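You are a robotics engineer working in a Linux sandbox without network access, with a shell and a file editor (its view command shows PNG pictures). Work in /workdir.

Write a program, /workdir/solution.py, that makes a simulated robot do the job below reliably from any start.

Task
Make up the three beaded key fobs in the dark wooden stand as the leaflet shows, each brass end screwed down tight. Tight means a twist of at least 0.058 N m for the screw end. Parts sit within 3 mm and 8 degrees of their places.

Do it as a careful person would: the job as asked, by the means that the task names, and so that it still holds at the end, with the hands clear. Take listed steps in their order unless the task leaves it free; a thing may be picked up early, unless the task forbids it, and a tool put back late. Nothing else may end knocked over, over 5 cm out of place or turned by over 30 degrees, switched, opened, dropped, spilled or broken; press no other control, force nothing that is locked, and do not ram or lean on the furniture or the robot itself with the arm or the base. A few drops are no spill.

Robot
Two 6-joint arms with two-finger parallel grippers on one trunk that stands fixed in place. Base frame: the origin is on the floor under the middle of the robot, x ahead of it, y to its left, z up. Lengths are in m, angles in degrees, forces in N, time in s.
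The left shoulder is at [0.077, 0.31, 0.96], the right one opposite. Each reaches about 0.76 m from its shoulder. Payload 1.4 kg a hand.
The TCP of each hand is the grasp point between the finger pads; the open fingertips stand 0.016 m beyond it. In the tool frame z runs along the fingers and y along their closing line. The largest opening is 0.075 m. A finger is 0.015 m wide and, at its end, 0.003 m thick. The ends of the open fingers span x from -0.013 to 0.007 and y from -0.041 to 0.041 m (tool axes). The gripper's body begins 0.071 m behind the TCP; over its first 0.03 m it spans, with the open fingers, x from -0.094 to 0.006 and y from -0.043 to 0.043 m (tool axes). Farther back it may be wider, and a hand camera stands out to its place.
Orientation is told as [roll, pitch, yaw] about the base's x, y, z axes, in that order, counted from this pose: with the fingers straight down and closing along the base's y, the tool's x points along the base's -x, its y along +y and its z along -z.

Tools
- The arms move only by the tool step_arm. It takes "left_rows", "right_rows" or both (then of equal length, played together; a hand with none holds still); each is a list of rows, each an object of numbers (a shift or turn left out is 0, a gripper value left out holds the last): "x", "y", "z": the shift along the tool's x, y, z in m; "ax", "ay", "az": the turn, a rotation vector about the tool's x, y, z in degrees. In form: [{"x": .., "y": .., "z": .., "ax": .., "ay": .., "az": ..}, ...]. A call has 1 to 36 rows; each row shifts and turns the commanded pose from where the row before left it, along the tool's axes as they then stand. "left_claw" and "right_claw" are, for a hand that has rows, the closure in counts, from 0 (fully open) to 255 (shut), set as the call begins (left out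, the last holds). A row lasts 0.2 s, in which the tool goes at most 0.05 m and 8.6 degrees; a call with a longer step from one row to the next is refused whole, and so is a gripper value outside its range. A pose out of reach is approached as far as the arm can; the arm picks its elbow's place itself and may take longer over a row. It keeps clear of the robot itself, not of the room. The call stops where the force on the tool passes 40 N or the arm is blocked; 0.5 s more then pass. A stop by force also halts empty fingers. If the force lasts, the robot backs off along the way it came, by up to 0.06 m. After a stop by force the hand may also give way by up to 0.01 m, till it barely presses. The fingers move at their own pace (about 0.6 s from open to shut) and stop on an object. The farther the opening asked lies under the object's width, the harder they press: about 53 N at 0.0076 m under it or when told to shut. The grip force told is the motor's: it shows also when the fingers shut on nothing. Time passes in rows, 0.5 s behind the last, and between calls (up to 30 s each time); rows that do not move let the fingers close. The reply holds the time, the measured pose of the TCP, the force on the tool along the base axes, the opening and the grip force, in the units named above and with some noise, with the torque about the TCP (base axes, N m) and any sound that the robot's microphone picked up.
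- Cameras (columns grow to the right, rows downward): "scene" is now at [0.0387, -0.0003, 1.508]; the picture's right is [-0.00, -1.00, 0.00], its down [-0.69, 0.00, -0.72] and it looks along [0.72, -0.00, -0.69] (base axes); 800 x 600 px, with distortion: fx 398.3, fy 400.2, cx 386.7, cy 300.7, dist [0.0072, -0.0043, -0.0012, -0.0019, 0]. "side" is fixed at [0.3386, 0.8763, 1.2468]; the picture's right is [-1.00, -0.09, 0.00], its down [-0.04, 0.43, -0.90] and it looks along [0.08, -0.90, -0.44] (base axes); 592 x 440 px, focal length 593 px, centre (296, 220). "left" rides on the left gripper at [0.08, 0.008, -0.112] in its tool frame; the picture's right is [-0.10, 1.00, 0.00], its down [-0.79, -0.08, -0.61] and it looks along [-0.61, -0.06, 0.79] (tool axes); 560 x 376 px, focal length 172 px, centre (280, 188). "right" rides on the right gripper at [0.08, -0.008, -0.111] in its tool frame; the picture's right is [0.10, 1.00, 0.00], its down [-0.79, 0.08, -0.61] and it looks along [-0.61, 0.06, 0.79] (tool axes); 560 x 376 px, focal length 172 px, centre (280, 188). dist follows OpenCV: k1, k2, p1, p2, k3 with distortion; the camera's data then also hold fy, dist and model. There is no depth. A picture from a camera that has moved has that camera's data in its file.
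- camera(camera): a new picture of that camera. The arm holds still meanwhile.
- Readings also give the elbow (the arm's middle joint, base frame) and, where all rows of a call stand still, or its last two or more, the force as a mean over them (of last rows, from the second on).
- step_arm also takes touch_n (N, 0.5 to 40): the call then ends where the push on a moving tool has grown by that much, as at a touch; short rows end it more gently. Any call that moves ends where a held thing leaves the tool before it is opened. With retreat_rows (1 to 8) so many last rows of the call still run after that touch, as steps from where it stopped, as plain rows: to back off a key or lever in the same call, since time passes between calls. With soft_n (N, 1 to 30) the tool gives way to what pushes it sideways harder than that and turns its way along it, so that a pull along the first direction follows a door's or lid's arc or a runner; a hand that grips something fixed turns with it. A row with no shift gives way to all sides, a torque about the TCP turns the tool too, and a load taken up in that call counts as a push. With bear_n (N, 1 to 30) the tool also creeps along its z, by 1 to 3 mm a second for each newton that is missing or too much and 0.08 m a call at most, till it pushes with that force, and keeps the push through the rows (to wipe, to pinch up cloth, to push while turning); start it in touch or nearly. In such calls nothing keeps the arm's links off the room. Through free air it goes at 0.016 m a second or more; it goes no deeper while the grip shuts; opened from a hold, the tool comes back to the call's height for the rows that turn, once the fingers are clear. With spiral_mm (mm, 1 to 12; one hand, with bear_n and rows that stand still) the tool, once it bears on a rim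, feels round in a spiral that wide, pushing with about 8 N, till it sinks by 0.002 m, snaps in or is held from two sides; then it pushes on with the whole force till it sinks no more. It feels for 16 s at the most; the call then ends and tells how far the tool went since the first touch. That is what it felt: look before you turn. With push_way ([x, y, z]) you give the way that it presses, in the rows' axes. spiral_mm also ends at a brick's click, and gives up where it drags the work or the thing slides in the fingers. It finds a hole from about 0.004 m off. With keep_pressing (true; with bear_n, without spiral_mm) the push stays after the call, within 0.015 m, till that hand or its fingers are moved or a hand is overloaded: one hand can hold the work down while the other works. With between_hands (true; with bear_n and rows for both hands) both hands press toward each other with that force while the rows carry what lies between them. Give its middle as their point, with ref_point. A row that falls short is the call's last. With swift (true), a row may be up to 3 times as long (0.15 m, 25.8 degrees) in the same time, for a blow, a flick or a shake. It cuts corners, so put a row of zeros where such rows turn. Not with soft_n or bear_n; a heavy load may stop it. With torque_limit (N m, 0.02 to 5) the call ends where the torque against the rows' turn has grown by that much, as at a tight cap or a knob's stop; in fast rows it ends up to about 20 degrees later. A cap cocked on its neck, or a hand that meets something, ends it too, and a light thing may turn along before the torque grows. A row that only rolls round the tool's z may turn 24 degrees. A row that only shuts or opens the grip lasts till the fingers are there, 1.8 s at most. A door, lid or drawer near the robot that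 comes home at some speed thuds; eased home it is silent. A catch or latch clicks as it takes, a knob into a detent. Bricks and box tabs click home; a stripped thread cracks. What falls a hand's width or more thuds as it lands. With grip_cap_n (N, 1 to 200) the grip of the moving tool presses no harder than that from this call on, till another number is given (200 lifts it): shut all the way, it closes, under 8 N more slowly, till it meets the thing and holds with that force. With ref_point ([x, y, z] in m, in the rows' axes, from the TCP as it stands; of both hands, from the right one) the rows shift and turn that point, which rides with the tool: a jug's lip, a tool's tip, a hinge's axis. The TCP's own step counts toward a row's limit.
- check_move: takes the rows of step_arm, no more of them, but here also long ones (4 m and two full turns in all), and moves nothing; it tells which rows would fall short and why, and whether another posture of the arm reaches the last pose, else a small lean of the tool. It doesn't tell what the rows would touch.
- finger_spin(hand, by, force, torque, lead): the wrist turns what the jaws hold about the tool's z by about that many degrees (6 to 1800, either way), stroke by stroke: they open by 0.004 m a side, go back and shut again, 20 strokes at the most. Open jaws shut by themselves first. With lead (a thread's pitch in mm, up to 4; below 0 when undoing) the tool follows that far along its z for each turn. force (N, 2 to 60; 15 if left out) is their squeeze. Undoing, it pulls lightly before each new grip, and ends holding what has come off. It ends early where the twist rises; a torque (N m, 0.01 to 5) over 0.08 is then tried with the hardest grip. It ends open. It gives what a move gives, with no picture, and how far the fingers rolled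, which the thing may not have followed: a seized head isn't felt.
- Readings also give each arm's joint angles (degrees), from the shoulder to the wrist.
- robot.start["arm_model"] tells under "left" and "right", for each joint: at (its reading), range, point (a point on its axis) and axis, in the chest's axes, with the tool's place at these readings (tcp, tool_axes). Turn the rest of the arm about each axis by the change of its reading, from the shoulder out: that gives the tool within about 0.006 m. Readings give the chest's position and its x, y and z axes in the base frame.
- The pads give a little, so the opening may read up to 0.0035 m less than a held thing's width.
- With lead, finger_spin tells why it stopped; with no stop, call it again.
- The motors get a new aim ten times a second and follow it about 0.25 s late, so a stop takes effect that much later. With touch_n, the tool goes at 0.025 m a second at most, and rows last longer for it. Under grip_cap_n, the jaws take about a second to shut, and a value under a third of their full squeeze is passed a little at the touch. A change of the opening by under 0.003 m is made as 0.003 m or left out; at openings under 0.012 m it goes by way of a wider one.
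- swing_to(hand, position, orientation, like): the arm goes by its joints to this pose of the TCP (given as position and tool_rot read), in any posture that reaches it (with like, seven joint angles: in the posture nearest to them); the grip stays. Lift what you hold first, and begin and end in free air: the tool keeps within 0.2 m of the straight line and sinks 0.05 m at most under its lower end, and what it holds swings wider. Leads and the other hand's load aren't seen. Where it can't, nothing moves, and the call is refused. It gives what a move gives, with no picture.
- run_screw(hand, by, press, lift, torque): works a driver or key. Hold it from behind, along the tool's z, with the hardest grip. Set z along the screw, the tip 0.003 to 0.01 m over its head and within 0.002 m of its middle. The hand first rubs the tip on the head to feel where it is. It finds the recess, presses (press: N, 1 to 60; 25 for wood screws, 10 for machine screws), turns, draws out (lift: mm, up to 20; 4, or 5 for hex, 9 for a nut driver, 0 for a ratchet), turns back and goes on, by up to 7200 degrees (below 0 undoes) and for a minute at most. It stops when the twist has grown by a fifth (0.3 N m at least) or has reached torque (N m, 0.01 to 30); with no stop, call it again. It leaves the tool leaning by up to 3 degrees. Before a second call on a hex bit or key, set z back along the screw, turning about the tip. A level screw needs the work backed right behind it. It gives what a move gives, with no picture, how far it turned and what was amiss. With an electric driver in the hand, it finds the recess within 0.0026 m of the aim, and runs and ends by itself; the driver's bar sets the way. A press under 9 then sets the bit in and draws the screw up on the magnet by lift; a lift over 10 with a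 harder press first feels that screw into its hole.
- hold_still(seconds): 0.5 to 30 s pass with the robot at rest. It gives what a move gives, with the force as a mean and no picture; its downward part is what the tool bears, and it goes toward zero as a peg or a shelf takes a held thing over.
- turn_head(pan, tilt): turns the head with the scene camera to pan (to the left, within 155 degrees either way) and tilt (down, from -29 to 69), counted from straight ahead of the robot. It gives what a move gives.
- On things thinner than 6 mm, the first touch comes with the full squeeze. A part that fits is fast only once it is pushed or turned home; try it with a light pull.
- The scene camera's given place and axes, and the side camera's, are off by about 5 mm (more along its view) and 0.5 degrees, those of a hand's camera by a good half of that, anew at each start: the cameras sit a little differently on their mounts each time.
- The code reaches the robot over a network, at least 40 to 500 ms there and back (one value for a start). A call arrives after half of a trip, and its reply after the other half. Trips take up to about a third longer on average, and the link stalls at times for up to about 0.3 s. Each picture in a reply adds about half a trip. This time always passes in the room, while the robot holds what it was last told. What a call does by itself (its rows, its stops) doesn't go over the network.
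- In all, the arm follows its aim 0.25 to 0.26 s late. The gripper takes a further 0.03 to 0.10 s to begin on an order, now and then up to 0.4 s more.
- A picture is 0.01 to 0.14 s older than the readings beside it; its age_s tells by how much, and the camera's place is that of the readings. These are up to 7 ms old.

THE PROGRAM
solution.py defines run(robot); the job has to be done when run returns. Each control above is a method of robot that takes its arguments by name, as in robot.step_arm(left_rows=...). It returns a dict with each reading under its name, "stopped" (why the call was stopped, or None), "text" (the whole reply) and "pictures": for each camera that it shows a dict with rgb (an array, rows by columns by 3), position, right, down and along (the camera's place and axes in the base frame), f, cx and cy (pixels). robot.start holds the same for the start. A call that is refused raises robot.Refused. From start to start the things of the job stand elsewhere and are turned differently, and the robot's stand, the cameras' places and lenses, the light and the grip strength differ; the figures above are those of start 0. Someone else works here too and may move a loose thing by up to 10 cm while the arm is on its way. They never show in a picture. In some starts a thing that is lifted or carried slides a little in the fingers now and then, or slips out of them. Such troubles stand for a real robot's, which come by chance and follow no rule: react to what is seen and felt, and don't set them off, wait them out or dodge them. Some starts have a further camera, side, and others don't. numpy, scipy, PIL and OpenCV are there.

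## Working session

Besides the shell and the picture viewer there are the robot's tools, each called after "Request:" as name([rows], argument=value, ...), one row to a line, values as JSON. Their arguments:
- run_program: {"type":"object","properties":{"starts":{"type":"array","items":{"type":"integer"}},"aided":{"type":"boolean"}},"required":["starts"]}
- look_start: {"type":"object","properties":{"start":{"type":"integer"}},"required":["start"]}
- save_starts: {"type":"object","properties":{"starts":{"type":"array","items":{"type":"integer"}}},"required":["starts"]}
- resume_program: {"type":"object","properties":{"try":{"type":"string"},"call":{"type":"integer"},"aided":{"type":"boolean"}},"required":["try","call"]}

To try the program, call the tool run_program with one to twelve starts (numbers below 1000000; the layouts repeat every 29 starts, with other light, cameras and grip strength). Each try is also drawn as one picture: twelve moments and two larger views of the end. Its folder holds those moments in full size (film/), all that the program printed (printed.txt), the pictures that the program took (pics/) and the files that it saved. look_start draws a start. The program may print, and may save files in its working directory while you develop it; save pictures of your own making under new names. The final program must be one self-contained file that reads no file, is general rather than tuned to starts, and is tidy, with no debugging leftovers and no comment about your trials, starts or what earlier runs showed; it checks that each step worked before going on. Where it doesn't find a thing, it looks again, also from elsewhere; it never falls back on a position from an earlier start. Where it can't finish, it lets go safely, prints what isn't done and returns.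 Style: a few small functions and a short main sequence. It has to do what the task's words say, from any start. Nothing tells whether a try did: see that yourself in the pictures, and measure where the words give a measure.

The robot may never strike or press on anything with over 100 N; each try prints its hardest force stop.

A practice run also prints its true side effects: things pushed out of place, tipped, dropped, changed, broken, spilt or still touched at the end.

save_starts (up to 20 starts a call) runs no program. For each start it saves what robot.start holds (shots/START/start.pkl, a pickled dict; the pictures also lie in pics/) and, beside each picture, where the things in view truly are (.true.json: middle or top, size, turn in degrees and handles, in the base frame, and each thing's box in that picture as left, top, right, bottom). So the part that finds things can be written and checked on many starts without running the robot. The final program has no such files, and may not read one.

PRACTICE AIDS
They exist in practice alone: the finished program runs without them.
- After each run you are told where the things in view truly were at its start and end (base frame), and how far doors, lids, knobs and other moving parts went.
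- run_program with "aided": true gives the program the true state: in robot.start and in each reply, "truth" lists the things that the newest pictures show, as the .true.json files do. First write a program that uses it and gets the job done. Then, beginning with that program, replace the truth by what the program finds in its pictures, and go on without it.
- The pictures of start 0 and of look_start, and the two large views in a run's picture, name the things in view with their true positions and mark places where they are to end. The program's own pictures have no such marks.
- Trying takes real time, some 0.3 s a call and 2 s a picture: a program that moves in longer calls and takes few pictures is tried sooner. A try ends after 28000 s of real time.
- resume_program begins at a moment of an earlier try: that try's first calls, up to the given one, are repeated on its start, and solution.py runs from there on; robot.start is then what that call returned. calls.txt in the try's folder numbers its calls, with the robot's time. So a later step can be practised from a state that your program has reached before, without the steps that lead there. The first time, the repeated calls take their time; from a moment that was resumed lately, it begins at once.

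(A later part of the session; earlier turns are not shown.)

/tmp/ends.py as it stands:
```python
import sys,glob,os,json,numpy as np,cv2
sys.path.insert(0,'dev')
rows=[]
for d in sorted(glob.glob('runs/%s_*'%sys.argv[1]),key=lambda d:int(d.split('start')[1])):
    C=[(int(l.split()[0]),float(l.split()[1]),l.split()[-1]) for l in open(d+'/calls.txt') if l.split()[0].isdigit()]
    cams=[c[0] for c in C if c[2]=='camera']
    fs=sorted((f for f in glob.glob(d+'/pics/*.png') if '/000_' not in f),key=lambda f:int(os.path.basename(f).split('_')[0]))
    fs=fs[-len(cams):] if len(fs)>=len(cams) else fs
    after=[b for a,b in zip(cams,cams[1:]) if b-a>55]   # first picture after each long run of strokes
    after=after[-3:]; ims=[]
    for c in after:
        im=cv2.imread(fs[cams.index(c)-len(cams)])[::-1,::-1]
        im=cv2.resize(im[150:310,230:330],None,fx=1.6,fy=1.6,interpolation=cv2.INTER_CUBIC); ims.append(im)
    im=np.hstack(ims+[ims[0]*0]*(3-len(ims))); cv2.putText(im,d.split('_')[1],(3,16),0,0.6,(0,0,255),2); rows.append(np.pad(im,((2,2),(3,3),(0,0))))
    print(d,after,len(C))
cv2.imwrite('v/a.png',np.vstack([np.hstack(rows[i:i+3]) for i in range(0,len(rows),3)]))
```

Request:
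run_program(starts=[145,152,153,155,156,158,159,163,165,168,174,175], aided=false)

```text
start 145: the program ran to its end; ended at 2008 s after 1272 calls; force stops 0; side effects: none; picture: runs/051_start145/film.png
truly, at the start (base frame, m): bead bar middle [0.472, 0.06, 0.789], turned -85.0 degrees; bead bar middle [0.476, 0.01, 0.789], turned -85.0 degrees; bead bar middle [0.481, -0.04, 0.789], turned -85.0 degrees; black disc bead middle [0.557, 0.319, 0.749], turned 65.0 degrees; orange barrel bead middle [0.449, -0.261, 0.751], turned 111.0 degrees; white disc bead middle [0.514, -0.284, 0.749], turned 111.0 degrees; orange barrel bead middle [0.469, -0.307, 0.751], turned 111.0 degrees; black disc bead middle [0.513, 0.336, 0.749], turned 65.0 degrees; blue barrel bead middle [0.494, -0.246, 0.751], turned 111.0 degrees; white barrel bead middle [0.535, 0.273, 0.751], turned 65.0 degrees; red barrel bead middle [0.493, 0.294, 0.751], turned 65.0 degrees; blue barrel bead middle [0.586, -0.203, 0.751], turned 111.0 degrees; green barrel bead middle [0.445, 0.312, 0.751], turned 65.0 degrees; yellow barrel bead middle [0.601, -0.253, 0.751], turned 111.0 degrees; brown barrel bead middle [0.605, 0.3, 0.751], turned 65.0 degrees; green barrel bead middle [0.537, -0.224, 0.751], turned 111.0 degrees
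truly, at the end (base frame, m): bead bar middle [0.6, 0.086, 0.793], turned -94.0 degrees; bead bar middle [0.6, -0.064, 0.793], turned -94.0 degrees; bead bar middle [0.6, 0.01, 0.793], turned -94.0 degrees; black disc bead middle [0.6, 0.085, 0.776], turned 27.0 degrees; orange barrel bead middle [0.601, 0.086, 0.788], turned 134.0 degrees; white disc bead middle [0.6, 0.085, 0.801], turned 105.0 degrees; orange barrel bead middle [0.6, 0.085, 0.813], turned 141.0 degrees; black disc bead middle [0.6, 0.085, 0.826], turned 26.0 degrees; blue barrel bead middle [0.601, 0.01, 0.823], turned 132.0 degrees; white barrel bead middle [0.6, 0.01, 0.793], turned 38.0 degrees; red barrel bead middle [0.601, 0.01, 0.808], turned 32.0 degrees; blue barrel bead middle [0.601, 0.01, 0.778], turned 126.0 degrees; green barrel bead middle [0.6, -0.064, 0.823], turned 26.0 degrees; yellow barrel bead middle [0.6, -0.065, 0.793], turned 125.0 degrees; brown barrel bead middle [0.6, -0.065, 0.808], turned 13.0 degrees; green barrel bead middle [0.6, -0.065, 0.778], turned 118.0 degrees

start 152: the program ran to its end; ended at 2460 s after 1247 calls; force stops 0; side effects: none; picture: runs/051_start152/film.png
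truly, at the start (base frame, m): bead bar middle [0.443, -0.064, 0.789], turned -91.0 degrees; bead bar middle [0.442, -0.114, 0.789], turned -91.0 degrees; bead bar middle [0.441, -0.164, 0.789], turned -91.0 degrees; black disc bead middle [0.48, 0.113, 0.749], turned 98.0 degrees; orange barrel bead middle [0.376, -0.373, 0.751], turned 89.0 degrees; white disc bead middle [0.427, -0.42, 0.749], turned 89.0 degrees; orange barrel bead middle [0.377, -0.423, 0.751], turned 89.0 degrees; black disc bead middle [0.433, 0.103, 0.749], turned 98.0 degrees; blue barrel bead middle [0.423, -0.376, 0.751], turned 89.0 degrees; white barrel bead middle [0.487, 0.062, 0.751], turned 98.0 degrees; red barrel bead middle [0.44, 0.057, 0.751], turned 98.0 degrees; blue barrel bead middle [0.524, -0.373, 0.751], turned 89.0 degrees; green barrel bead middle [0.389, 0.046, 0.751], turned 98.0 degrees; yellow barrel bead middle [0.519, -0.424, 0.751], turned 89.0 degrees; brown barrel bead middle [0.53, 0.123, 0.751], turned 98.0 degrees; green barrel bead middle [0.471, -0.373, 0.751], turned 89.0 degrees
truly, at the end (base frame, m): bead bar middle [0.55, -0.214, 0.793], turned -94.0 degrees; bead bar middle [0.55, -0.065, 0.793], turned -94.0 degrees; bead bar middle [0.55, -0.139, 0.793], turned -94.0 degrees; black disc bead middle [0.551, -0.065, 0.776], turned 74.0 degrees; orange barrel bead middle [0.55, -0.065, 0.788], turned 118.0 degrees; white disc bead middle [0.551, -0.065, 0.801], turned 136.0 degrees; orange barrel bead middle [0.551, -0.065, 0.813], turned 130.0 degrees; black disc bead middle [0.551, -0.065, 0.826], turned 65.0 degrees; blue barrel bead middle [0.55, -0.139, 0.823], turned 112.0 degrees; white barrel bead middle [0.55, -0.139, 0.793], turned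 67.0 degrees; red barrel bead middle [0.55, -0.139, 0.808], turned 67.0 degrees; blue barrel bead middle [0.55, -0.14, 0.778], turned 108.0 degrees; green barrel bead middle [0.55, -0.215, 0.778], turned 56.0 degrees; yellow barrel bead middle [0.55, -0.215, 0.793], turned 111.0 degrees; brown barrel bead middle [0.551, -0.215, 0.808], turned 63.0 degrees; green barrel bead middle [0.551, -0.215, 0.823], turned 107.0 degrees
brass end 3: stopped in row 8 (right hand): the held thing left the tool; the commanded pose is now the measured one

start 153: the program ran to its end; ended at 1944 s after 1259 calls; force stops 0; side effects: none; picture: runs/051_start153/film.png
truly, at the start (base frame, m): bead bar middle [0.339, -0.004, 0.789], turned -93.0 degrees; bead bar middle [0.336, -0.054, 0.789], turned -93.0 degrees; bead bar middle [0.334, -0.104, 0.789], turned -93.0 degrees; black disc bead middle [0.431, 0.24, 0.749], turned 108.0 degrees; orange barrel bead middle [0.47, -0.286, 0.751], turned 98.0 degrees; white disc bead middle [0.528, -0.324, 0.749], turned 98.0 degrees; orange barrel bead middle [0.479, -0.335, 0.751], turned 98.0 degrees; black disc bead middle [0.387, 0.222, 0.749], turned 108.0 degrees; blue barrel bead middle [0.517, -0.281, 0.751], turned 98.0 degrees; white barrel bead middle [0.447, 0.191, 0.751], turned 108.0 degrees; red barrel bead middle [0.401, 0.178, 0.751], turned 108.0 degrees; blue barrel bead middle [0.616, -0.261, 0.751], turned 98.0 degrees; green barrel bead middle [0.353, 0.159, 0.751], turned 108.0 degrees; yellow barrel bead middle [0.619, -0.313, 0.751], turned 98.0 degrees; brown barrel bead middle [0.479, 0.257, 0.751], turned 108.0 degrees; green barrel bead middle [0.564, -0.27, 0.751], turned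 98.0 degrees
truly, at the end (base frame, m): bead bar middle [0.5, -0.04, 0.793], turned -93.0 degrees; bead bar middle [0.5, -0.115, 0.793], turned -94.0 degrees; bead bar middle [0.5, 0.035, 0.793], turned -94.0 degrees; black disc bead middle [0.5, 0.035, 0.776], turned 80.0 degrees; orange barrel bead middle [0.5, 0.035, 0.788], turned 124.0 degrees; white disc bead middle [0.5, 0.034, 0.801], turned 142.0 degrees; orange barrel bead middle [0.5, 0.034, 0.813], turned 150.0 degrees; black disc bead middle [0.5, 0.034, 0.826], turned 82.0 degrees; blue barrel bead middle [0.5, -0.041, 0.823], turned 130.0 degrees; white barrel bead middle [0.5, -0.041, 0.793], turned 89.0 degrees; red barrel bead middle [0.501, -0.041, 0.808], turned 85.0 degrees; blue barrel bead middle [0.501, -0.041, 0.778], turned 129.0 degrees; green barrel bead middle [0.501, -0.115, 0.823], turned 78.0 degrees; yellow barrel bead middle [0.5, -0.115, 0.793], turned 121.0 degrees; brown barrel bead middle [0.5, -0.115, 0.808], turned 71.0 degrees; green barrel bead middle [0.501, -0.115, 0.778], turned 120.0 degrees
bead 4 of fob 1: no barrel is where it was seen

start 155: the program ran to its end; ended at 1865 s after 1200 calls; force stops 0; side effects: none; picture: runs/051_start155/film.png
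truly, at the start (base frame, m): bead bar middle [0.392, -0.02, 0.789], turned -105.0 degrees; bead bar middle [0.378, -0.068, 0.789], turned -105.0 degrees; bead bar middle [0.365, -0.116, 0.789], turned -105.0 degrees; black disc bead middle [0.431, 0.188, 0.749], turned 85.0 degrees; orange barrel bead middle [0.452, -0.335, 0.751], turned 87.0 degrees; white disc bead middle [0.501, -0.384, 0.749], turned 87.0 degrees; orange barrel bead middle [0.451, -0.385, 0.751], turned 87.0 degrees; black disc bead middle [0.384, 0.188, 0.749], turned 85.0 degrees; blue barrel bead middle [0.499, -0.34, 0.751], turned 87.0 degrees; white barrel bead middle [0.427, 0.137, 0.751], turned 85.0 degrees; red barrel bead middle [0.38, 0.142, 0.751], turned 85.0 degrees; blue barrel bead middle [0.6, -0.34, 0.751], turned 87.0 degrees; green barrel bead middle [0.328, 0.143, 0.751], turned 85.0 degrees; yellow barrel bead middle [0.593, -0.392, 0.751], turned 87.0 degrees; brown barrel bead middle [0.482, 0.186, 0.751], turned 85.0 degrees; green barrel bead middle [0.547, -0.339, 0.751], turned 87.0 degrees
truly, at the end (base frame, m): bead bar middle [0.5, -0.165, 0.793], turned -94.0 degrees; bead bar middle [0.5, -0.09, 0.793], turned -94.0 degrees; bead bar middle [0.5, -0.015, 0.793], turned -93.0 degrees; black disc bead middle [0.5, -0.015, 0.826], turned 65.0 degrees; orange barrel bead middle [0.5, -0.015, 0.813], turned 123.0 degrees; white disc bead middle [0.501, -0.015, 0.801], turned 144.0 degrees; orange barrel bead middle [0.5, -0.015, 0.788], turned 126.0 degrees; black disc bead middle [0.5, -0.016, 0.776], turned 64.0 degrees; blue barrel bead middle [0.5, -0.09, 0.823], turned 116.0 degrees; white barrel bead middle [0.5, -0.091, 0.793], turned 64.0 degrees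; red barrel bead middle [0.5, -0.091, 0.808], turned 52.0 degrees; blue barrel bead middle [0.5, -0.09, 0.778], turned 113.0 degrees; green barrel bead middle [0.5, -0.164, 0.778], turned 40.0 degrees; yellow barrel bead middle [0.501, -0.165, 0.793], turned 112.0 degrees; brown barrel bead middle [0.5, -0.165, 0.808], turned 50.0 degrees; green barrel bead middle [0.501, -0.165, 0.823], turned 107.0 degrees
bead 2 of fob 1: no barrel is where it was seen

start 156: the program ran to its end; ended at 2746 s after 1670 calls; force stops 0; side effects: none; picture: runs/051_start156/film.png
truly, at the start (base frame, m): bead bar middle [0.547, 0.116, 0.789], turned -81.0 degrees; bead bar middle [0.554, 0.066, 0.789], turned -81.0 degrees; bead bar middle [0.562, 0.017, 0.789], turned -81.0 degrees; black disc bead middle [0.573, 0.289, 0.749], turned 97.0 degrees; orange barrel bead middle [0.493, -0.303, 0.751], turned 122.0 degrees; white disc bead middle [0.561, -0.314, 0.749], turned 122.0 degrees; orange barrel bead middle [0.521, -0.345, 0.751], turned 122.0 degrees; black disc bead middle [0.527, 0.28, 0.749], turned 97.0 degrees; blue barrel bead middle [0.534, -0.28, 0.751], turned 122.0 degrees; white barrel bead middle [0.58, 0.238, 0.751], turned 97.0 degrees; red barrel bead middle [0.533, 0.234, 0.751], turned 97.0 degrees; blue barrel bead middle [0.616, -0.221, 0.751], turned 122.0 degrees; green barrel bead middle [0.482, 0.223, 0.751], turned 97.0 degrees; yellow barrel bead middle [0.641, -0.267, 0.751], turned 122.0 degrees; brown barrel bead middle [0.624, 0.298, 0.751], turned 97.0 degrees; green barrel bead middle [0.572, -0.251, 0.751], turned 122.0 degrees
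truly, at the end (base frame, m): bead bar middle [0.65, 0.085, 0.793], turned -94.0 degrees; bead bar middle [0.65, -0.065, 0.793], turned -94.0 degrees; bead bar middle [0.65, 0.01, 0.793], turned -93.0 degrees; black disc bead middle [0.65, 0.085, 0.776], turned 72.0 degrees; orange barrel bead middle [0.65, 0.085, 0.788], turned 168.0 degrees; white disc bead middle [0.65, 0.084, 0.801], turned -179.0 degrees; orange barrel bead middle [0.65, 0.084, 0.813], turned -178.0 degrees; black disc bead middle [0.651, 0.085, 0.826], turned 52.0 degrees; blue barrel bead middle [0.651, 0.01, 0.823], turned 146.0 degrees; white barrel bead middle [0.651, 0.01, 0.793], turned 73.0 degrees; red barrel bead middle [0.651, 0.01, 0.808], turned 56.0 degrees; blue barrel bead middle [0.651, 0.01, 0.778], turned 142.0 degrees; green barrel bead middle [0.65, -0.064, 0.823], turned 49.0 degrees; yellow barrel bead middle [0.65, -0.065, 0.793], turned 133.0 degrees; brown barrel bead middle [0.65, -0.064, 0.808], turned 44.0 degrees; green barrel bead middle [0.65, -0.064, 0.778], turned 134.0 degrees

start 158: the program ran to its end; ended at 1943 s after 1207 calls; force stops 0; side effects: none; picture: runs/051_start158/film.png
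truly, at the start (base frame, m): bead bar middle [0.451, 0.128, 0.789], turned -61.0 degrees; bead bar middle [0.475, 0.084, 0.789], turned -61.0 degrees; bead bar middle [0.499, 0.04, 0.789], turned -61.0 degrees; black disc bead middle [0.535, 0.3, 0.749], turned 90.0 degrees; orange barrel bead middle [0.556, -0.249, 0.751], turned 82.0 degrees; white disc bead middle [0.601, -0.302, 0.749], turned 82.0 degrees; orange barrel bead middle [0.551, -0.299, 0.751], turned 82.0 degrees; black disc bead middle [0.488, 0.297, 0.749], turned 90.0 degrees; blue barrel bead middle [0.603, -0.258, 0.751], turned 82.0 degrees; white barrel bead middle [0.535, 0.248, 0.751], turned 90.0 degrees; red barrel bead middle [0.488, 0.25, 0.751], turned 90.0 degrees; blue barrel bead middle [0.703, -0.266, 0.751], turned 82.0 degrees; green barrel bead middle [0.436, 0.246, 0.751], turned 90.0 degrees; yellow barrel bead middle [0.692, -0.317, 0.751], turned 82.0 degrees; brown barrel bead middle [0.587, 0.302, 0.751], turned 90.0 degrees; green barrel bead middle [0.65, -0.26, 0.751], turned 82.0 degrees
truly, at the end (base frame, m): bead bar middle [0.6, 0.085, 0.793], turned -94.0 degrees; bead bar middle [0.6, 0.01, 0.793], turned -94.0 degrees; bead bar middle [0.6, -0.065, 0.793], turned -94.0 degrees; black disc bead middle [0.6, 0.084, 0.776], turned 59.0 degrees; orange barrel bead middle [0.6, 0.085, 0.813], turned 109.0 degrees; white disc bead middle [0.6, 0.085, 0.801], turned 110.0 degrees; orange barrel bead middle [0.6, 0.085, 0.788], turned 110.0 degrees; black disc bead middle [0.6, 0.085, 0.826], turned 64.0 degrees; blue barrel bead middle [0.6, 0.009, 0.778], turned 114.0 degrees; white barrel bead middle [0.6, 0.01, 0.793], turned 53.0 degrees; red barrel bead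 middle [0.6, 0.01, 0.808], turned 32.0 degrees; blue barrel bead middle [0.6, 0.01, 0.823], turned 99.0 degrees; green barrel bead middle [0.6, -0.065, 0.823], turned 158.0 degrees; yellow barrel bead middle [0.6, -0.066, 0.793], turned 34.0 degrees; brown barrel bead middle [0.6, -0.066, 0.808], turned -56.0 degrees; green barrel bead middle [0.6, -0.066, 0.778], turned 45.0 degrees

start 159: the program ran to its end; ended at 2511 s after 1420 calls; force stops 0; side effects: none; picture: runs/051_start159/film.png
truly, at the start (base frame, m): bead bar middle [0.486, 0.004, 0.789], turned -90.0 degrees; bead bar middle [0.486, -0.046, 0.789], turned -90.0 degrees; bead bar middle [0.486, -0.096, 0.789], turned -90.0 degrees; black disc bead middle [0.636, 0.29, 0.749], turned 83.0 degrees; orange barrel bead middle [0.47, -0.214, 0.751], turned 69.0 degrees; white disc bead middle [0.503, -0.276, 0.749], turned 69.0 degrees; orange barrel bead middle [0.454, -0.262, 0.751], turned 69.0 degrees; black disc bead middle [0.589, 0.292, 0.749], turned 83.0 degrees; blue barrel bead middle [0.514, -0.234, 0.751], turned 69.0 degrees; white barrel bead middle [0.63, 0.239, 0.751], turned 83.0 degrees; red barrel bead middle [0.583, 0.246, 0.751], turned 83.0 degrees; blue barrel bead middle [0.61, -0.264, 0.751], turned 69.0 degrees; green barrel bead middle [0.532, 0.248, 0.751], turned 83.0 degrees; yellow barrel bead middle [0.587, -0.311, 0.751], turned 69.0 degrees; brown barrel bead middle [0.687, 0.286, 0.751], turned 83.0 degrees; green barrel bead middle [0.56, -0.246, 0.751], turned 69.0 degrees
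truly, at the end (base frame, m): bead bar middle [0.6, 0.085, 0.793], turned -94.0 degrees; bead bar middle [0.6, 0.01, 0.793], turned -94.0 degrees; bead bar middle [0.6, -0.065, 0.793], turned -94.0 degrees; black disc bead middle [0.6, 0.085, 0.776], turned 46.0 degrees; orange barrel bead middle [0.6, 0.084, 0.813], turned 94.0 degrees; white disc bead middle [0.6, 0.084, 0.801], turned 105.0 degrees; orange barrel bead middle [0.6, 0.084, 0.788], turned 107.0 degrees; black disc bead middle [0.6, 0.085, 0.826], turned 23.0 degrees; blue barrel bead middle [0.6, 0.01, 0.823], turned -54.0 degrees; white barrel bead middle [0.6, 0.01, 0.793], turned 42.0 degrees; red barrel bead middle [0.6, 0.01, 0.808], turned 29.0 degrees; blue barrel bead middle [0.6, 0.01, 0.778], turned 72.0 degrees; green barrel bead middle [0.601, -0.065, 0.823], turned 36.0 degrees; yellow barrel bead middle [0.601, -0.065, 0.793], turned 91.0 degrees; brown barrel bead middle [0.601, -0.065, 0.808], turned 12.0 degrees; green barrel bead middle [0.601, -0.065, 0.778], turned 84.0 degrees

start 163: the program ran to its end; ended at 2162 s after 1319 calls; force stops 0; side effects: none; picture: runs/051_start163/film.png
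truly, at the start (base frame, m): bead bar middle [0.466, -0.015, 0.789], turned -63.0 degrees; bead bar middle [0.489, -0.059, 0.789], turned -63.0 degrees; bead bar middle [0.512, -0.104, 0.789], turned -63.0 degrees; black disc bead middle [0.576, 0.209, 0.749], turned 82.0 degrees; orange barrel bead middle [0.463, -0.316, 0.751], turned 87.0 degrees; white disc bead middle [0.513, -0.365, 0.749], turned 87.0 degrees; orange barrel bead middle [0.462, -0.367, 0.751], turned 87.0 degrees; black disc bead middle [0.528, 0.213, 0.749], turned 82.0 degrees; blue barrel bead middle [0.51, -0.321, 0.751], turned 87.0 degrees; white barrel bead middle [0.568, 0.158, 0.751], turned 82.0 degrees; red barrel bead middle [0.522, 0.167, 0.751], turned 82.0 degrees; blue barrel bead middle [0.611, -0.32, 0.751], turned 87.0 degrees; green barrel bead middle [0.47, 0.17, 0.751], turned 82.0 degrees; yellow barrel bead middle [0.604, -0.371, 0.751], turned 87.0 degrees; brown barrel bead middle [0.627, 0.204, 0.751], turned 82.0 degrees; green barrel bead middle [0.558, -0.319, 0.751], turned 87.0 degrees
truly, at the end (base frame, m): bead bar middle [0.6, -0.015, 0.793], turned -94.0 degrees; bead bar middle [0.6, -0.09, 0.793], turned -94.0 degrees; bead bar middle [0.6, -0.165, 0.793], turned -94.0 degrees; black disc bead middle [0.6, -0.015, 0.776], turned 57.0 degrees; orange barrel bead middle [0.601, -0.014, 0.788], turned 109.0 degrees; white disc bead middle [0.6, -0.015, 0.801], turned 97.0 degrees; orange barrel bead middle [0.601, -0.014, 0.813], turned 120.0 degrees; black disc bead middle [0.6, -0.014, 0.826], turned 54.0 degrees; blue barrel bead middle [0.599, -0.09, 0.823], turned 101.0 degrees; white barrel bead middle [0.6, -0.09, 0.793], turned 60.0 degrees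; red barrel bead middle [0.6, -0.09, 0.808], turned 47.0 degrees; blue barrel bead middle [0.6, -0.09, 0.778], turned 98.0 degrees; green barrel bead middle [0.601, -0.166, 0.823], turned 49.0 degrees; yellow barrel bead middle [0.6, -0.165, 0.793], turned 103.0 degrees; brown barrel bead middle [0.6, -0.166, 0.808], turned 32.0 degrees; green barrel bead middle [0.601, -0.166, 0.778], turned 96.0 degrees

start 165: the program ran to its end; ended at 2236 s after 1213 calls; force stops 0; side effects: none; picture: runs/051_start165/film.png
truly, at the start (base frame, m): bead bar middle [0.388, -0.003, 0.789], turned -104.0 degrees; bead bar middle [0.376, -0.051, 0.789], turned -104.0 degrees; bead bar middle [0.364, -0.1, 0.789], turned -104.0 degrees; black disc bead middle [0.504, 0.296, 0.749], turned 95.0 degrees; orange barrel bead middle [0.339, -0.208, 0.751], turned 75.0 degrees; white disc bead middle [0.378, -0.266, 0.749], turned 75.0 degrees; orange barrel bead middle [0.328, -0.257, 0.751], turned 75.0 degrees; black disc bead middle [0.457, 0.289, 0.749], turned 95.0 degrees; blue barrel bead middle [0.384, -0.223, 0.751], turned 75.0 degrees; white barrel bead middle [0.508, 0.245, 0.751], turned 95.0 degrees; red barrel bead middle [0.461, 0.243, 0.751], turned 95.0 degrees; blue barrel bead middle [0.483, -0.243, 0.751], turned 75.0 degrees; green barrel bead middle [0.41, 0.235, 0.751], turned 95.0 degrees; yellow barrel bead middle [0.466, -0.292, 0.751], turned 75.0 degrees; brown barrel bead middle [0.555, 0.303, 0.751], turned 95.0 degrees; green barrel bead middle [0.431, -0.231, 0.751], turned 75.0 degrees
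truly, at the end (base frame, m): bead bar middle [0.5, 0.085, 0.793], turned -94.0 degrees; bead bar middle [0.5, 0.01, 0.793], turned -94.0 degrees; bead bar middle [0.5, -0.065, 0.793], turned -93.0 degrees; black disc bead middle [0.5, 0.084, 0.776], turned 66.0 degrees; orange barrel bead middle [0.5, 0.084, 0.788], turned 104.0 degrees; white disc bead middle [0.5, 0.085, 0.801], turned 98.0 degrees; orange barrel bead middle [0.5, 0.085, 0.813], turned 98.0 degrees; black disc bead middle [0.5, 0.085, 0.826], turned 64.0 degrees; blue barrel bead middle [0.5, 0.01, 0.823], turned 93.0 degrees; white barrel bead middle [0.5, 0.01, 0.793], turned 58.0 degrees; red barrel bead middle [0.5, 0.01, 0.808], turned 64.0 degrees; blue barrel bead middle [0.5, 0.009, 0.778], turned 99.0 degrees; green barrel bead middle [0.5, -0.065, 0.823], turned 58.0 degrees; yellow barrel bead middle [0.5, -0.065, 0.793], turned 102.0 degrees; brown barrel bead middle [0.499, -0.065, 0.808], turned 49.0 degrees; green barrel bead middle [0.499, -0.065, 0.778], turned 89.0 degrees

start 168: the program ran to its end; ended at 2424 s after 1350 calls; force stops 0; side effects: none; picture: runs/051_start168/film.png
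truly, at the start (base frame, m): bead bar middle [0.535, -0.062, 0.789], turned -95.0 degrees; bead bar middle [0.53, -0.112, 0.789], turned -95.0 degrees; bead bar middle [0.525, -0.161, 0.789], turned -95.0 degrees; black disc bead middle [0.566, 0.244, 0.749], turned 88.0 degrees; orange barrel bead middle [0.451, -0.318, 0.751], turned 106.0 degrees; white disc bead middle [0.514, -0.348, 0.749], turned 106.0 degrees; orange barrel bead middle [0.467, -0.366, 0.751], turned 106.0 degrees; black disc bead middle [0.518, 0.242, 0.749], turned 88.0 degrees; blue barrel bead middle [0.497, -0.308, 0.751], turned 106.0 degrees; white barrel bead middle [0.564, 0.193, 0.751], turned 88.0 degrees; red barrel bead middle [0.517, 0.196, 0.751], turned 88.0 degrees; blue barrel bead middle [0.592, -0.274, 0.751], turned 106.0 degrees; green barrel bead middle [0.465, 0.193, 0.751], turned 88.0 degrees; yellow barrel bead middle [0.603, -0.325, 0.751], turned 106.0 degrees; brown barrel bead middle [0.617, 0.245, 0.751], turned 88.0 degrees; green barrel bead middle [0.542, -0.29, 0.751], turned 106.0 degrees
truly, at the end (base frame, m): bead bar middle [0.6, 0.035, 0.793], turned -94.0 degrees; bead bar middle [0.6, -0.115, 0.793], turned -94.0 degrees; bead bar middle [0.6, -0.04, 0.793], turned -94.0 degrees; black disc bead middle [0.6, 0.035, 0.776], turned 56.0 degrees; orange barrel bead middle [0.6, 0.035, 0.788], turned 123.0 degrees; white disc bead middle [0.6, 0.035, 0.801], turned 157.0 degrees; orange barrel bead middle [0.6, 0.035, 0.813], turned 124.0 degrees; black disc bead middle [0.6, 0.035, 0.826], turned 30.0 degrees; blue barrel bead middle [0.6, -0.04, 0.823], turned 58.0 degrees; white barrel bead middle [0.6, -0.039, 0.793], turned 43.0 degrees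; red barrel bead middle [0.6, -0.04, 0.808], turned 25.0 degrees; blue barrel bead middle [0.601, -0.04, 0.778], turned 108.0 degrees; green barrel bead middle [0.6, -0.115, 0.823], turned 82.0 degrees; yellow barrel bead middle [0.6, -0.115, 0.793], turned -22.0 degrees; brown barrel bead middle [0.6, -0.116, 0.808], turned 162.0 degrees; green barrel bead middle [0.6, -0.115, 0.778], turned 60.0 degrees

start 174: the program ran to its end; ended at 2010 s after 1305 calls; force stops 0; side effects: none; picture: runs/051_start174/film.png
truly, at the start (base frame, m): bead bar middle [0.472, 0.06, 0.789], turned -85.0 degrees; bead bar middle [0.476, 0.01, 0.789], turned -85.0 degrees; bead bar middle [0.481, -0.04, 0.789], turned -85.0 degrees; black disc bead middle [0.558, 0.319, 0.749], turned 65.0 degrees; orange barrel bead middle [0.449, -0.261, 0.751], turned 111.0 degrees; white disc bead middle [0.514, -0.285, 0.749], turned 111.0 degrees; orange barrel bead middle [0.469, -0.307, 0.751], turned 111.0 degrees; black disc bead middle [0.513, 0.336, 0.749], turned 65.0 degrees; blue barrel bead middle [0.494, -0.246, 0.751], turned 111.0 degrees; white barrel bead middle [0.536, 0.272, 0.751], turned 65.0 degrees; red barrel bead middle [0.494, 0.294, 0.751], turned 65.0 degrees; blue barrel bead middle [0.586, -0.204, 0.751], turned 111.0 degrees; green barrel bead middle [0.445, 0.312, 0.751], turned 65.0 degrees; yellow barrel bead middle [0.601, -0.254, 0.751], turned 111.0 degrees; brown barrel bead middle [0.605, 0.299, 0.751], turned 65.0 degrees; green barrel bead middle [0.537, -0.225, 0.751], turned 111.0 degrees
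truly, at the end (base frame, m): bead bar middle [0.6, 0.085, 0.793], turned -94.0 degrees; bead bar middle [0.6, -0.065, 0.793], turned -94.0 degrees; bead bar middle [0.6, 0.01, 0.793], turned -94.0 degrees; black disc bead middle [0.6, 0.085, 0.776], turned 28.0 degrees; orange barrel bead middle [0.6, 0.085, 0.788], turned 135.0 degrees; white disc bead middle [0.6, 0.085, 0.801], turned 106.0 degrees; orange barrel bead middle [0.6, 0.085, 0.813], turned 140.0 degrees; black disc bead middle [0.6, 0.085, 0.826], turned 27.0 degrees; blue barrel bead middle [0.6, 0.01, 0.823], turned 128.0 degrees; white barrel bead middle [0.6, 0.01, 0.793], turned 29.0 degrees; red barrel bead middle [0.6, 0.01, 0.808], turned 29.0 degrees; blue barrel bead middle [0.6, 0.01, 0.778], turned 124.0 degrees; green barrel bead middle [0.6, -0.065, 0.823], turned 25.0 degrees; yellow barrel bead middle [0.6, -0.065, 0.793], turned 122.0 degrees; brown barrel bead middle [0.6, -0.065, 0.808], turned 13.0 degrees; green barrel bead middle [0.6, -0.065, 0.778], turned 120.0 degrees
bar 1: the bar is not down in its slot

start 175: the program ran to its end; ended at 2956 s after 2446 calls; force stops 0; side effects: none; picture: runs/051_start175/film.png
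truly, at the start (base frame, m): bead bar middle [0.505, -0.128, 0.789], turned -64.0 degrees; bead bar middle [0.527, -0.173, 0.789], turned -64.0 degrees; bead bar middle [0.55, -0.218, 0.789], turned -64.0 degrees; black disc bead middle [0.611, 0.14, 0.749], turned 76.0 degrees; orange barrel bead middle [0.488, -0.444, 0.751], turned 115.0 degrees; white disc bead middle [0.555, -0.463, 0.749], turned 115.0 degrees; orange barrel bead middle [0.511, -0.488, 0.751], turned 115.0 degrees; black disc bead middle [0.564, 0.148, 0.749], turned 76.0 degrees; blue barrel bead middle [0.532, -0.426, 0.751], turned 115.0 degrees; white barrel bead middle [0.598, 0.09, 0.751], turned 76.0 degrees; red barrel bead middle [0.553, 0.103, 0.751], turned 76.0 degrees; blue barrel bead middle [0.621, -0.378, 0.751], turned 115.0 degrees; green barrel bead middle [0.502, 0.111, 0.751], turned 76.0 degrees; yellow barrel bead middle [0.639, -0.427, 0.751], turned 115.0 degrees; brown barrel bead middle [0.661, 0.129, 0.751], turned 76.0 degrees; green barrel bead middle [0.574, -0.402, 0.751], turned 115.0 degrees
truly, at the end (base frame, m): bead bar middle [0.65, -0.065, 0.793], turned -94.0 degrees; bead bar middle [0.65, -0.14, 0.793], turned -94.0 degrees; bead bar middle [0.65, -0.215, 0.793], turned -91.0 degrees; black disc bead middle [0.65, -0.064, 0.826], turned 53.0 degrees; orange barrel bead middle [0.65, -0.065, 0.788], turned 152.0 degrees; white disc bead middle [0.65, -0.064, 0.801], turned 175.0 degrees; orange barrel bead middle [0.65, -0.064, 0.813], turned 166.0 degrees; black disc bead middle [0.651, -0.064, 0.776], turned 47.0 degrees; blue barrel bead middle [0.65, -0.139, 0.823], turned 142.0 degrees; white barrel bead middle [0.65, -0.14, 0.793],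 turned 49.0 degrees; red barrel bead middle [0.65, -0.139, 0.808], turned 45.0 degrees; blue barrel bead middle [0.65, -0.14, 0.778], turned 129.0 degrees; green barrel bead middle [0.65, -0.215, 0.823], turned -51.0 degrees; yellow barrel bead middle [0.65, -0.215, 0.793], turned 121.0 degrees; brown barrel bead middle [0.65, -0.214, 0.808], turned 2.0 degrees; green barrel bead middle [0.65, -0.215, 0.778], turned 125.0 degrees
bead 2 of fob 2: no barrel is where it was seen
bead 2 of fob 2: that is no white barrel bead
brass end 2: stopped in row 10 (right hand): the held thing left the tool; the commanded pose is now the measured one
brass end 3: the fingers did not close on the end
brass end 3: the brass end does not catch the thread
brass end 3: the brass end does not catch the thread
brass end 3: the brass end does not catch the thread
brass end 3: the fingers did not close on the end
brass end 3: the brass end does not catch the thread
brass end 3: the brass end does not catch the thread
brass end 3: the fingers did not close on the end
brass end 3: the brass end does not catch the thread
Giving up, as brass end 3 keeps going wrong. Not done: brass end 3, tightening brass end 3
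```

```bash
cd /workdir; cmp solution.py dev/final_v4.py && echo same; export OMP_NUM_THREADS=1; python3 /tmp/ends.py 051 | tr '\n' ';'; python3 - <<'E'
import glob,os
d='runs/051_start175'
fs=sorted((os.path.basename(f) for f in glob.glob(d+'/pics/*.png')),key=lambda f:int(f.split('_')[0]))
print(len(fs)); print(' '.join(f[:-4].replace('_right','r').replace('_left','l').replace('_scene','S') for f in fs if int(f.split('_')[0])>1100))
E
```

```text
same
runs/051_start145 [927, 1116, 1269] 1272;runs/051_start152 [905, 1059, 1243] 1247;runs/051_start153 [953, 1104, 1255] 1259;runs/051_start155 [896, 1053, 1196] 1200;runs/051_start156 [1296, 1507, 1667] 1670;runs/051_start158 [891, 1050, 1202] 1207;runs/051_start159 [1084, 1265, 1416] 1420;runs/051_start163 [1004, 1154, 1315] 1319;runs/051_start165 [898, 1061, 1210] 1213;runs/051_start168 [1019, 1175, 1347] 1350;runs/051_start174 [985, 1151, 1301] 1305;runs/051_start175 [1003, 1217] 2446;584
1102r 1103r 1105r 1119r 1121r 1125r 1127r 1128r 1129r 1130r 1143r 1144r 1147r 1148r 1149r 1153r 1154r 1156r 1179r 1181r 1194r 1195r 1197r 1276r 1280S 1283r 1285r 1298S 1301r 1302r 1303r 1305r 1312r 1316r 1317r 1318r 1319r 1321r 1322r 1326r 1327r 1329r 1347r 1350r 1354r 1355r 1356r 1357r 1359r 1360r 1368r 1372r 1376r 1378r 1397r 1399r 1403r 1405r 1406r 1407r 1421r 1424r 1428r 1430r 1431r 1432r 1445r 1448r 1449r 1453r 1454r 1455r 1457r 1458r 1477r 1478r 1480r 1481r 1485r 1487r 1500S 1503r 1504r 1506r 1507r 1514r 1518r 1519r 1521r 1525r 1526r 1527r 1528r 1530r 1531r 1543r 1546r 1550r 1552r 1553r 1566r 1567r 1569r 1573r 1574r 1576r 1590r 1591r 1594r 1598r 1599r 1601r 1602r 1616r 1618r 1623r 1624r 1626r 1627r 1640r 1642r 1643r 1647r 1649r 1667r 1670r 1674r 1675r 1677r 1693S 1696r 1698r 1706r 1710r 1712r 1713r 1717r 1718r 1720r 1721r 1740r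 1742r 1746r 1747r 1749r 1750r 1762r 1765r 1766r 1770r 1771r 1773r 1774r 1791r 1792r 1793r 1797r 1798r 1800r 1801r 1817r 1819r 1823r 1826r 1827r 1839r 1840r 1842r 1846r 1847r 1849r 1868r 1871r 1875r 1877r 1891S 1894r 1896r 1897r 1909S 1912r 1914r 1922r 1926r 1927r 1928r 1930r 1931r 1935r 1937r 1938r 1939r 1954r 1956r 1960r 1961r 1963r 1964r 1965r 1966r 1981r 1982r 1983r 1987r 1988r 1990r 1991r 2007r 2009r 2010r 2014r 2015r 2017r 2018r 2029r 2031r 2035r 2037r 2038r 2039r 2051r 2052r 2057r 2058r 2060r 2076r 2079r 2083r 2084r 2085r 2087r 2101S 2104r 2106r 2113r 2117r 2119r 2123r 2125r 2137r 2141r 2145r 2147r 2148r 2160r 2161r 2162r 2164r 2168r 2169r 2170r 2172r 2173r 2189r 2191r 2195r 2197r 2208r 2209r 2210r 2212r 2216r 2217r 2219r 2231r 2234r 2238r 2239r 2241r 2242r 2259r 2261r 2262r 2266r 2267r 2269r 2285S 2288r 2290r 2303S 2306r 2307r 2309r 2317r 2321r 2323r 2324r 2328r 2330r 2331r 2350r 2352r 2356r 2357r 2359r 2360r 2361r 2378r 2380r 2381r 2385r 2386r 2388r 2389r 2390r 2405r 2407r 2408r 2412r 2414r 2429r 2430r 2431r 2435r 2437r 2438r 2453r 2454r 2457r 2458r 2459r 2463r 2464r 2466r 2467r 2488r 2490r 2494r 2496r
```

View /workdir/v/a.png

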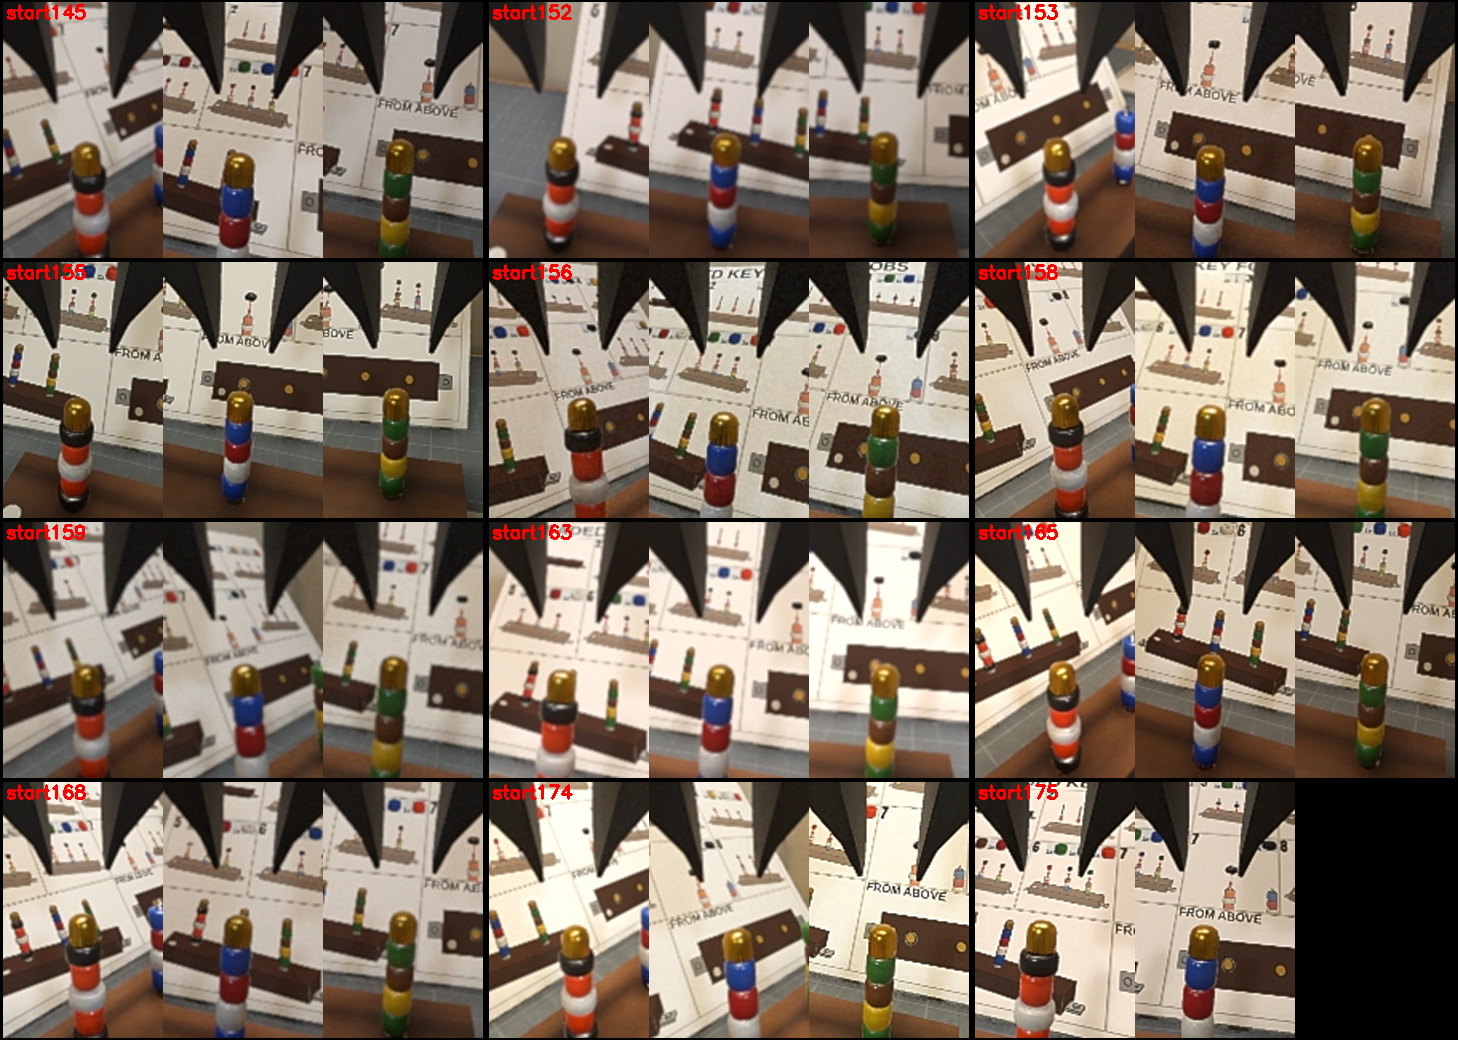

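```bash
cd /workdir && export OMP_NUM_THREADS=1; python3 - <<'E'
import cv2,numpy as np,glob,os
def tile(d,n):
    f=glob.glob(d+'/pics/%d_*.png'%n)[0]; im=cv2.imread(f)
    if 'scene' in f: im=cv2.resize(im[170:345,330:530],(240,210),interpolation=cv2.INTER_CUBIC)
    else: im=cv2.resize(np.ascontiguousarray(im[::-1,::-1])[140:315,180:380],(240,210),interpolation=cv2.INTER_CUBIC)
    cv2.putText(im,d[-3:]+' '+os.path.basename(f)[:-4],(3,14),0,0.5,(0,0,255),2); return im
d='runs/051_start175'
ims=[tile(d,n) for n in (1105,1119,1121,1127,1130,1143,1283,1285,1301,1305,1312,1318,1322,1329,1347,1487,2467,2496)]
d='runs/051_start152'
ns=sorted(int(os.path.basename(f).split('_')[0]) for f in glob.glob(d+'/pics/*.png'))
sc=sorted(int(os.path.basename(f).split('_')[0]) for f in glob.glob(d+'/pics/*scene.png'))
i=ns.index(sc[-1]); pick=[ns[i-4],ns[i-1],ns[i+1],ns[i+3],ns[i+5],ns[i+7]]
ims+=[tile(d,n) for n in pick]
cv2.imwrite('v/b.png',np.vstack([np.hstack(ims[i:i+6]) for i in range(0,len(ims),6)]))
E
grep -n "DEBUG\|open(\|truth\|pickle" solution.py | head; grep -n "^ *#" solution.py | grep -v -- "-----" | cut -c1-150
```

```text
15:# Spread of an arm's errors: base turn and shift, camera shift and turn, joint offsets, gains and play.
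19:# Balls (x, y, z, radius; tool axes) round the camera, its bracket, the body and the half-open fingers.
24:# With the elbow straighter than this (rad), the arm follows badly and its force reading is not to be trusted.
278:# A shape: its convex pieces, its height, the gap that the fingers read on it, and how high the fingertips take it.
286:# Logarithms of red and of blue over green, and of brightness, all against the mat.
1145:        # A bead that slips out right over its bar may have dropped onto it.
```

View /workdir/v/b.png

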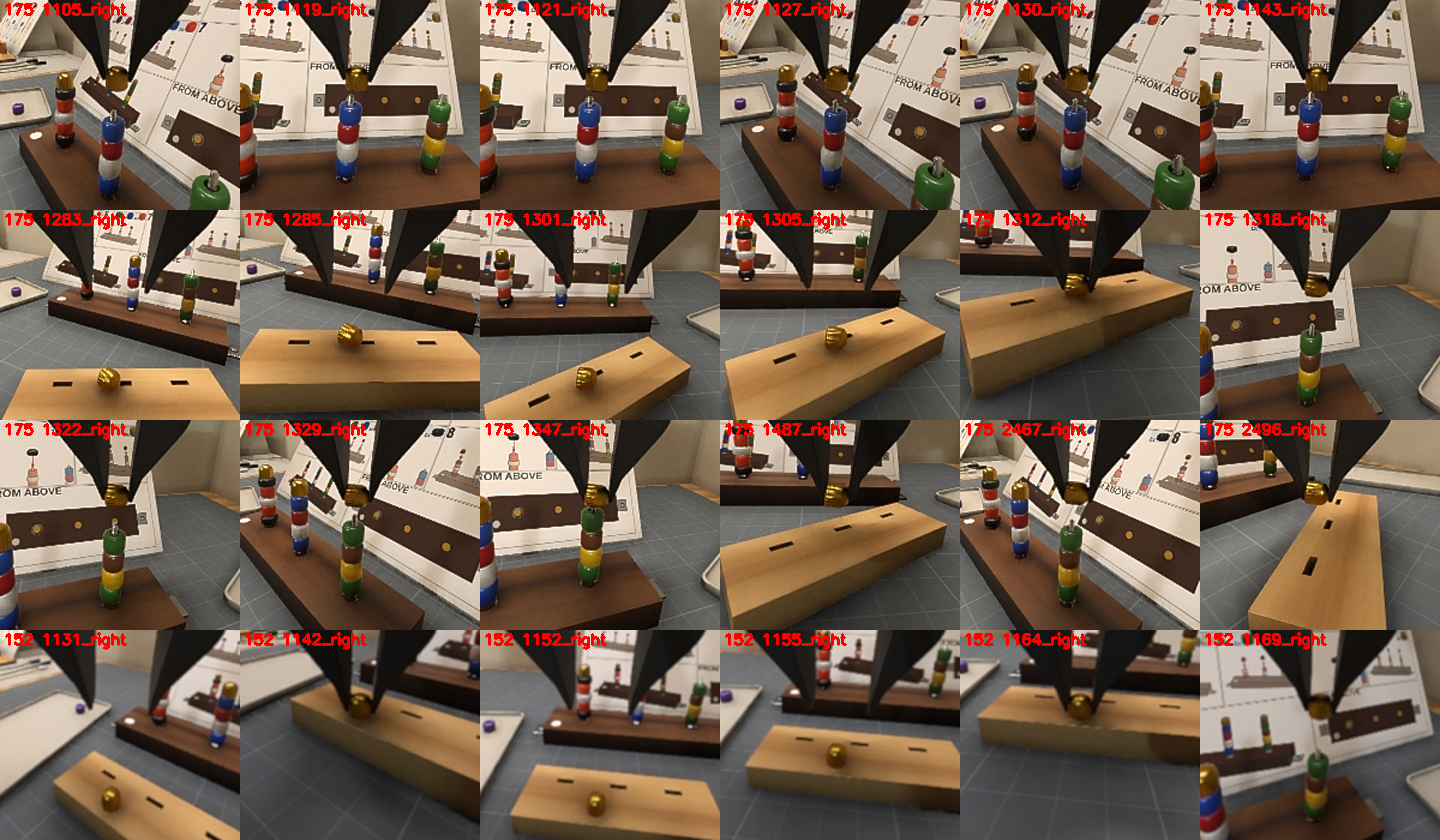

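```bash
cd /workdir && export OMP_NUM_THREADS=1; python3 - <<'E'
import cv2,numpy as np,glob,os
d='runs/051_start175'
fs=sorted(glob.glob(d+'/pics/*.png'),key=lambda f:int(os.path.basename(f).split('_')[0]))
fs=[f for f in fs if 1060<=int(os.path.basename(f).split('_')[0])<=1097 and 'scene' not in f][:12]
ims=[]
for f in fs:
    im=cv2.resize(np.ascontiguousarray(cv2.imread(f)[::-1,::-1])[130:340,160:400],(240,210),interpolation=cv2.INTER_CUBIC)
    cv2.putText(im,os.path.basename(f)[:-4],(3,14),0,0.5,(0,0,255),2); ims.append(im)
while len(ims)%6: ims.append(ims[0]*0)
cv2.imwrite('v/b.png',np.vstack([np.hstack(ims[i:i+6]) for i in range(0,len(ims),6)]))
E
cmp solution.py runs/051_start175/solution.py && echo "solution.py is the version that ran"
```

```text
solution.py is the version that ran
```

View /workdir/v/b.png

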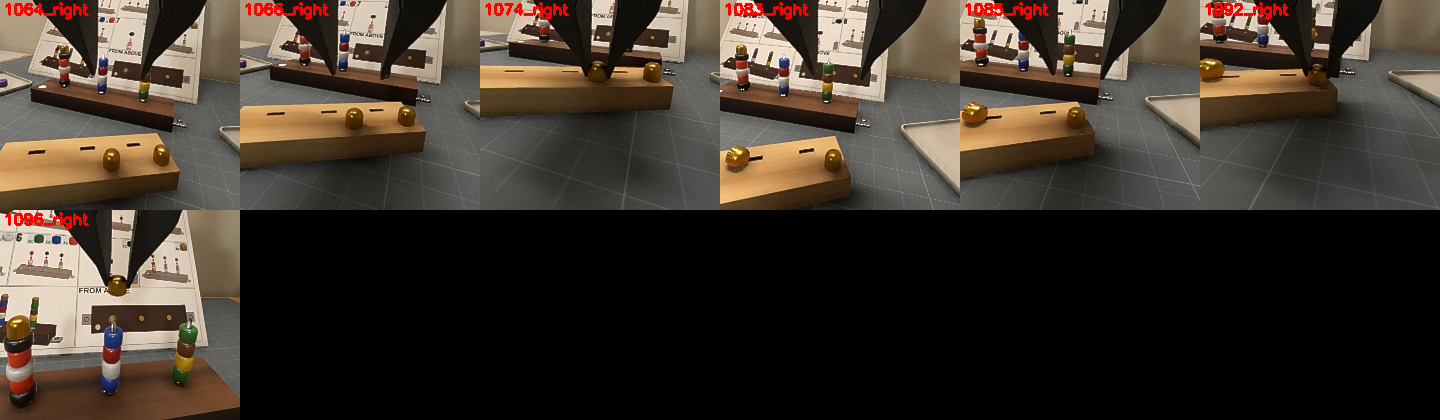

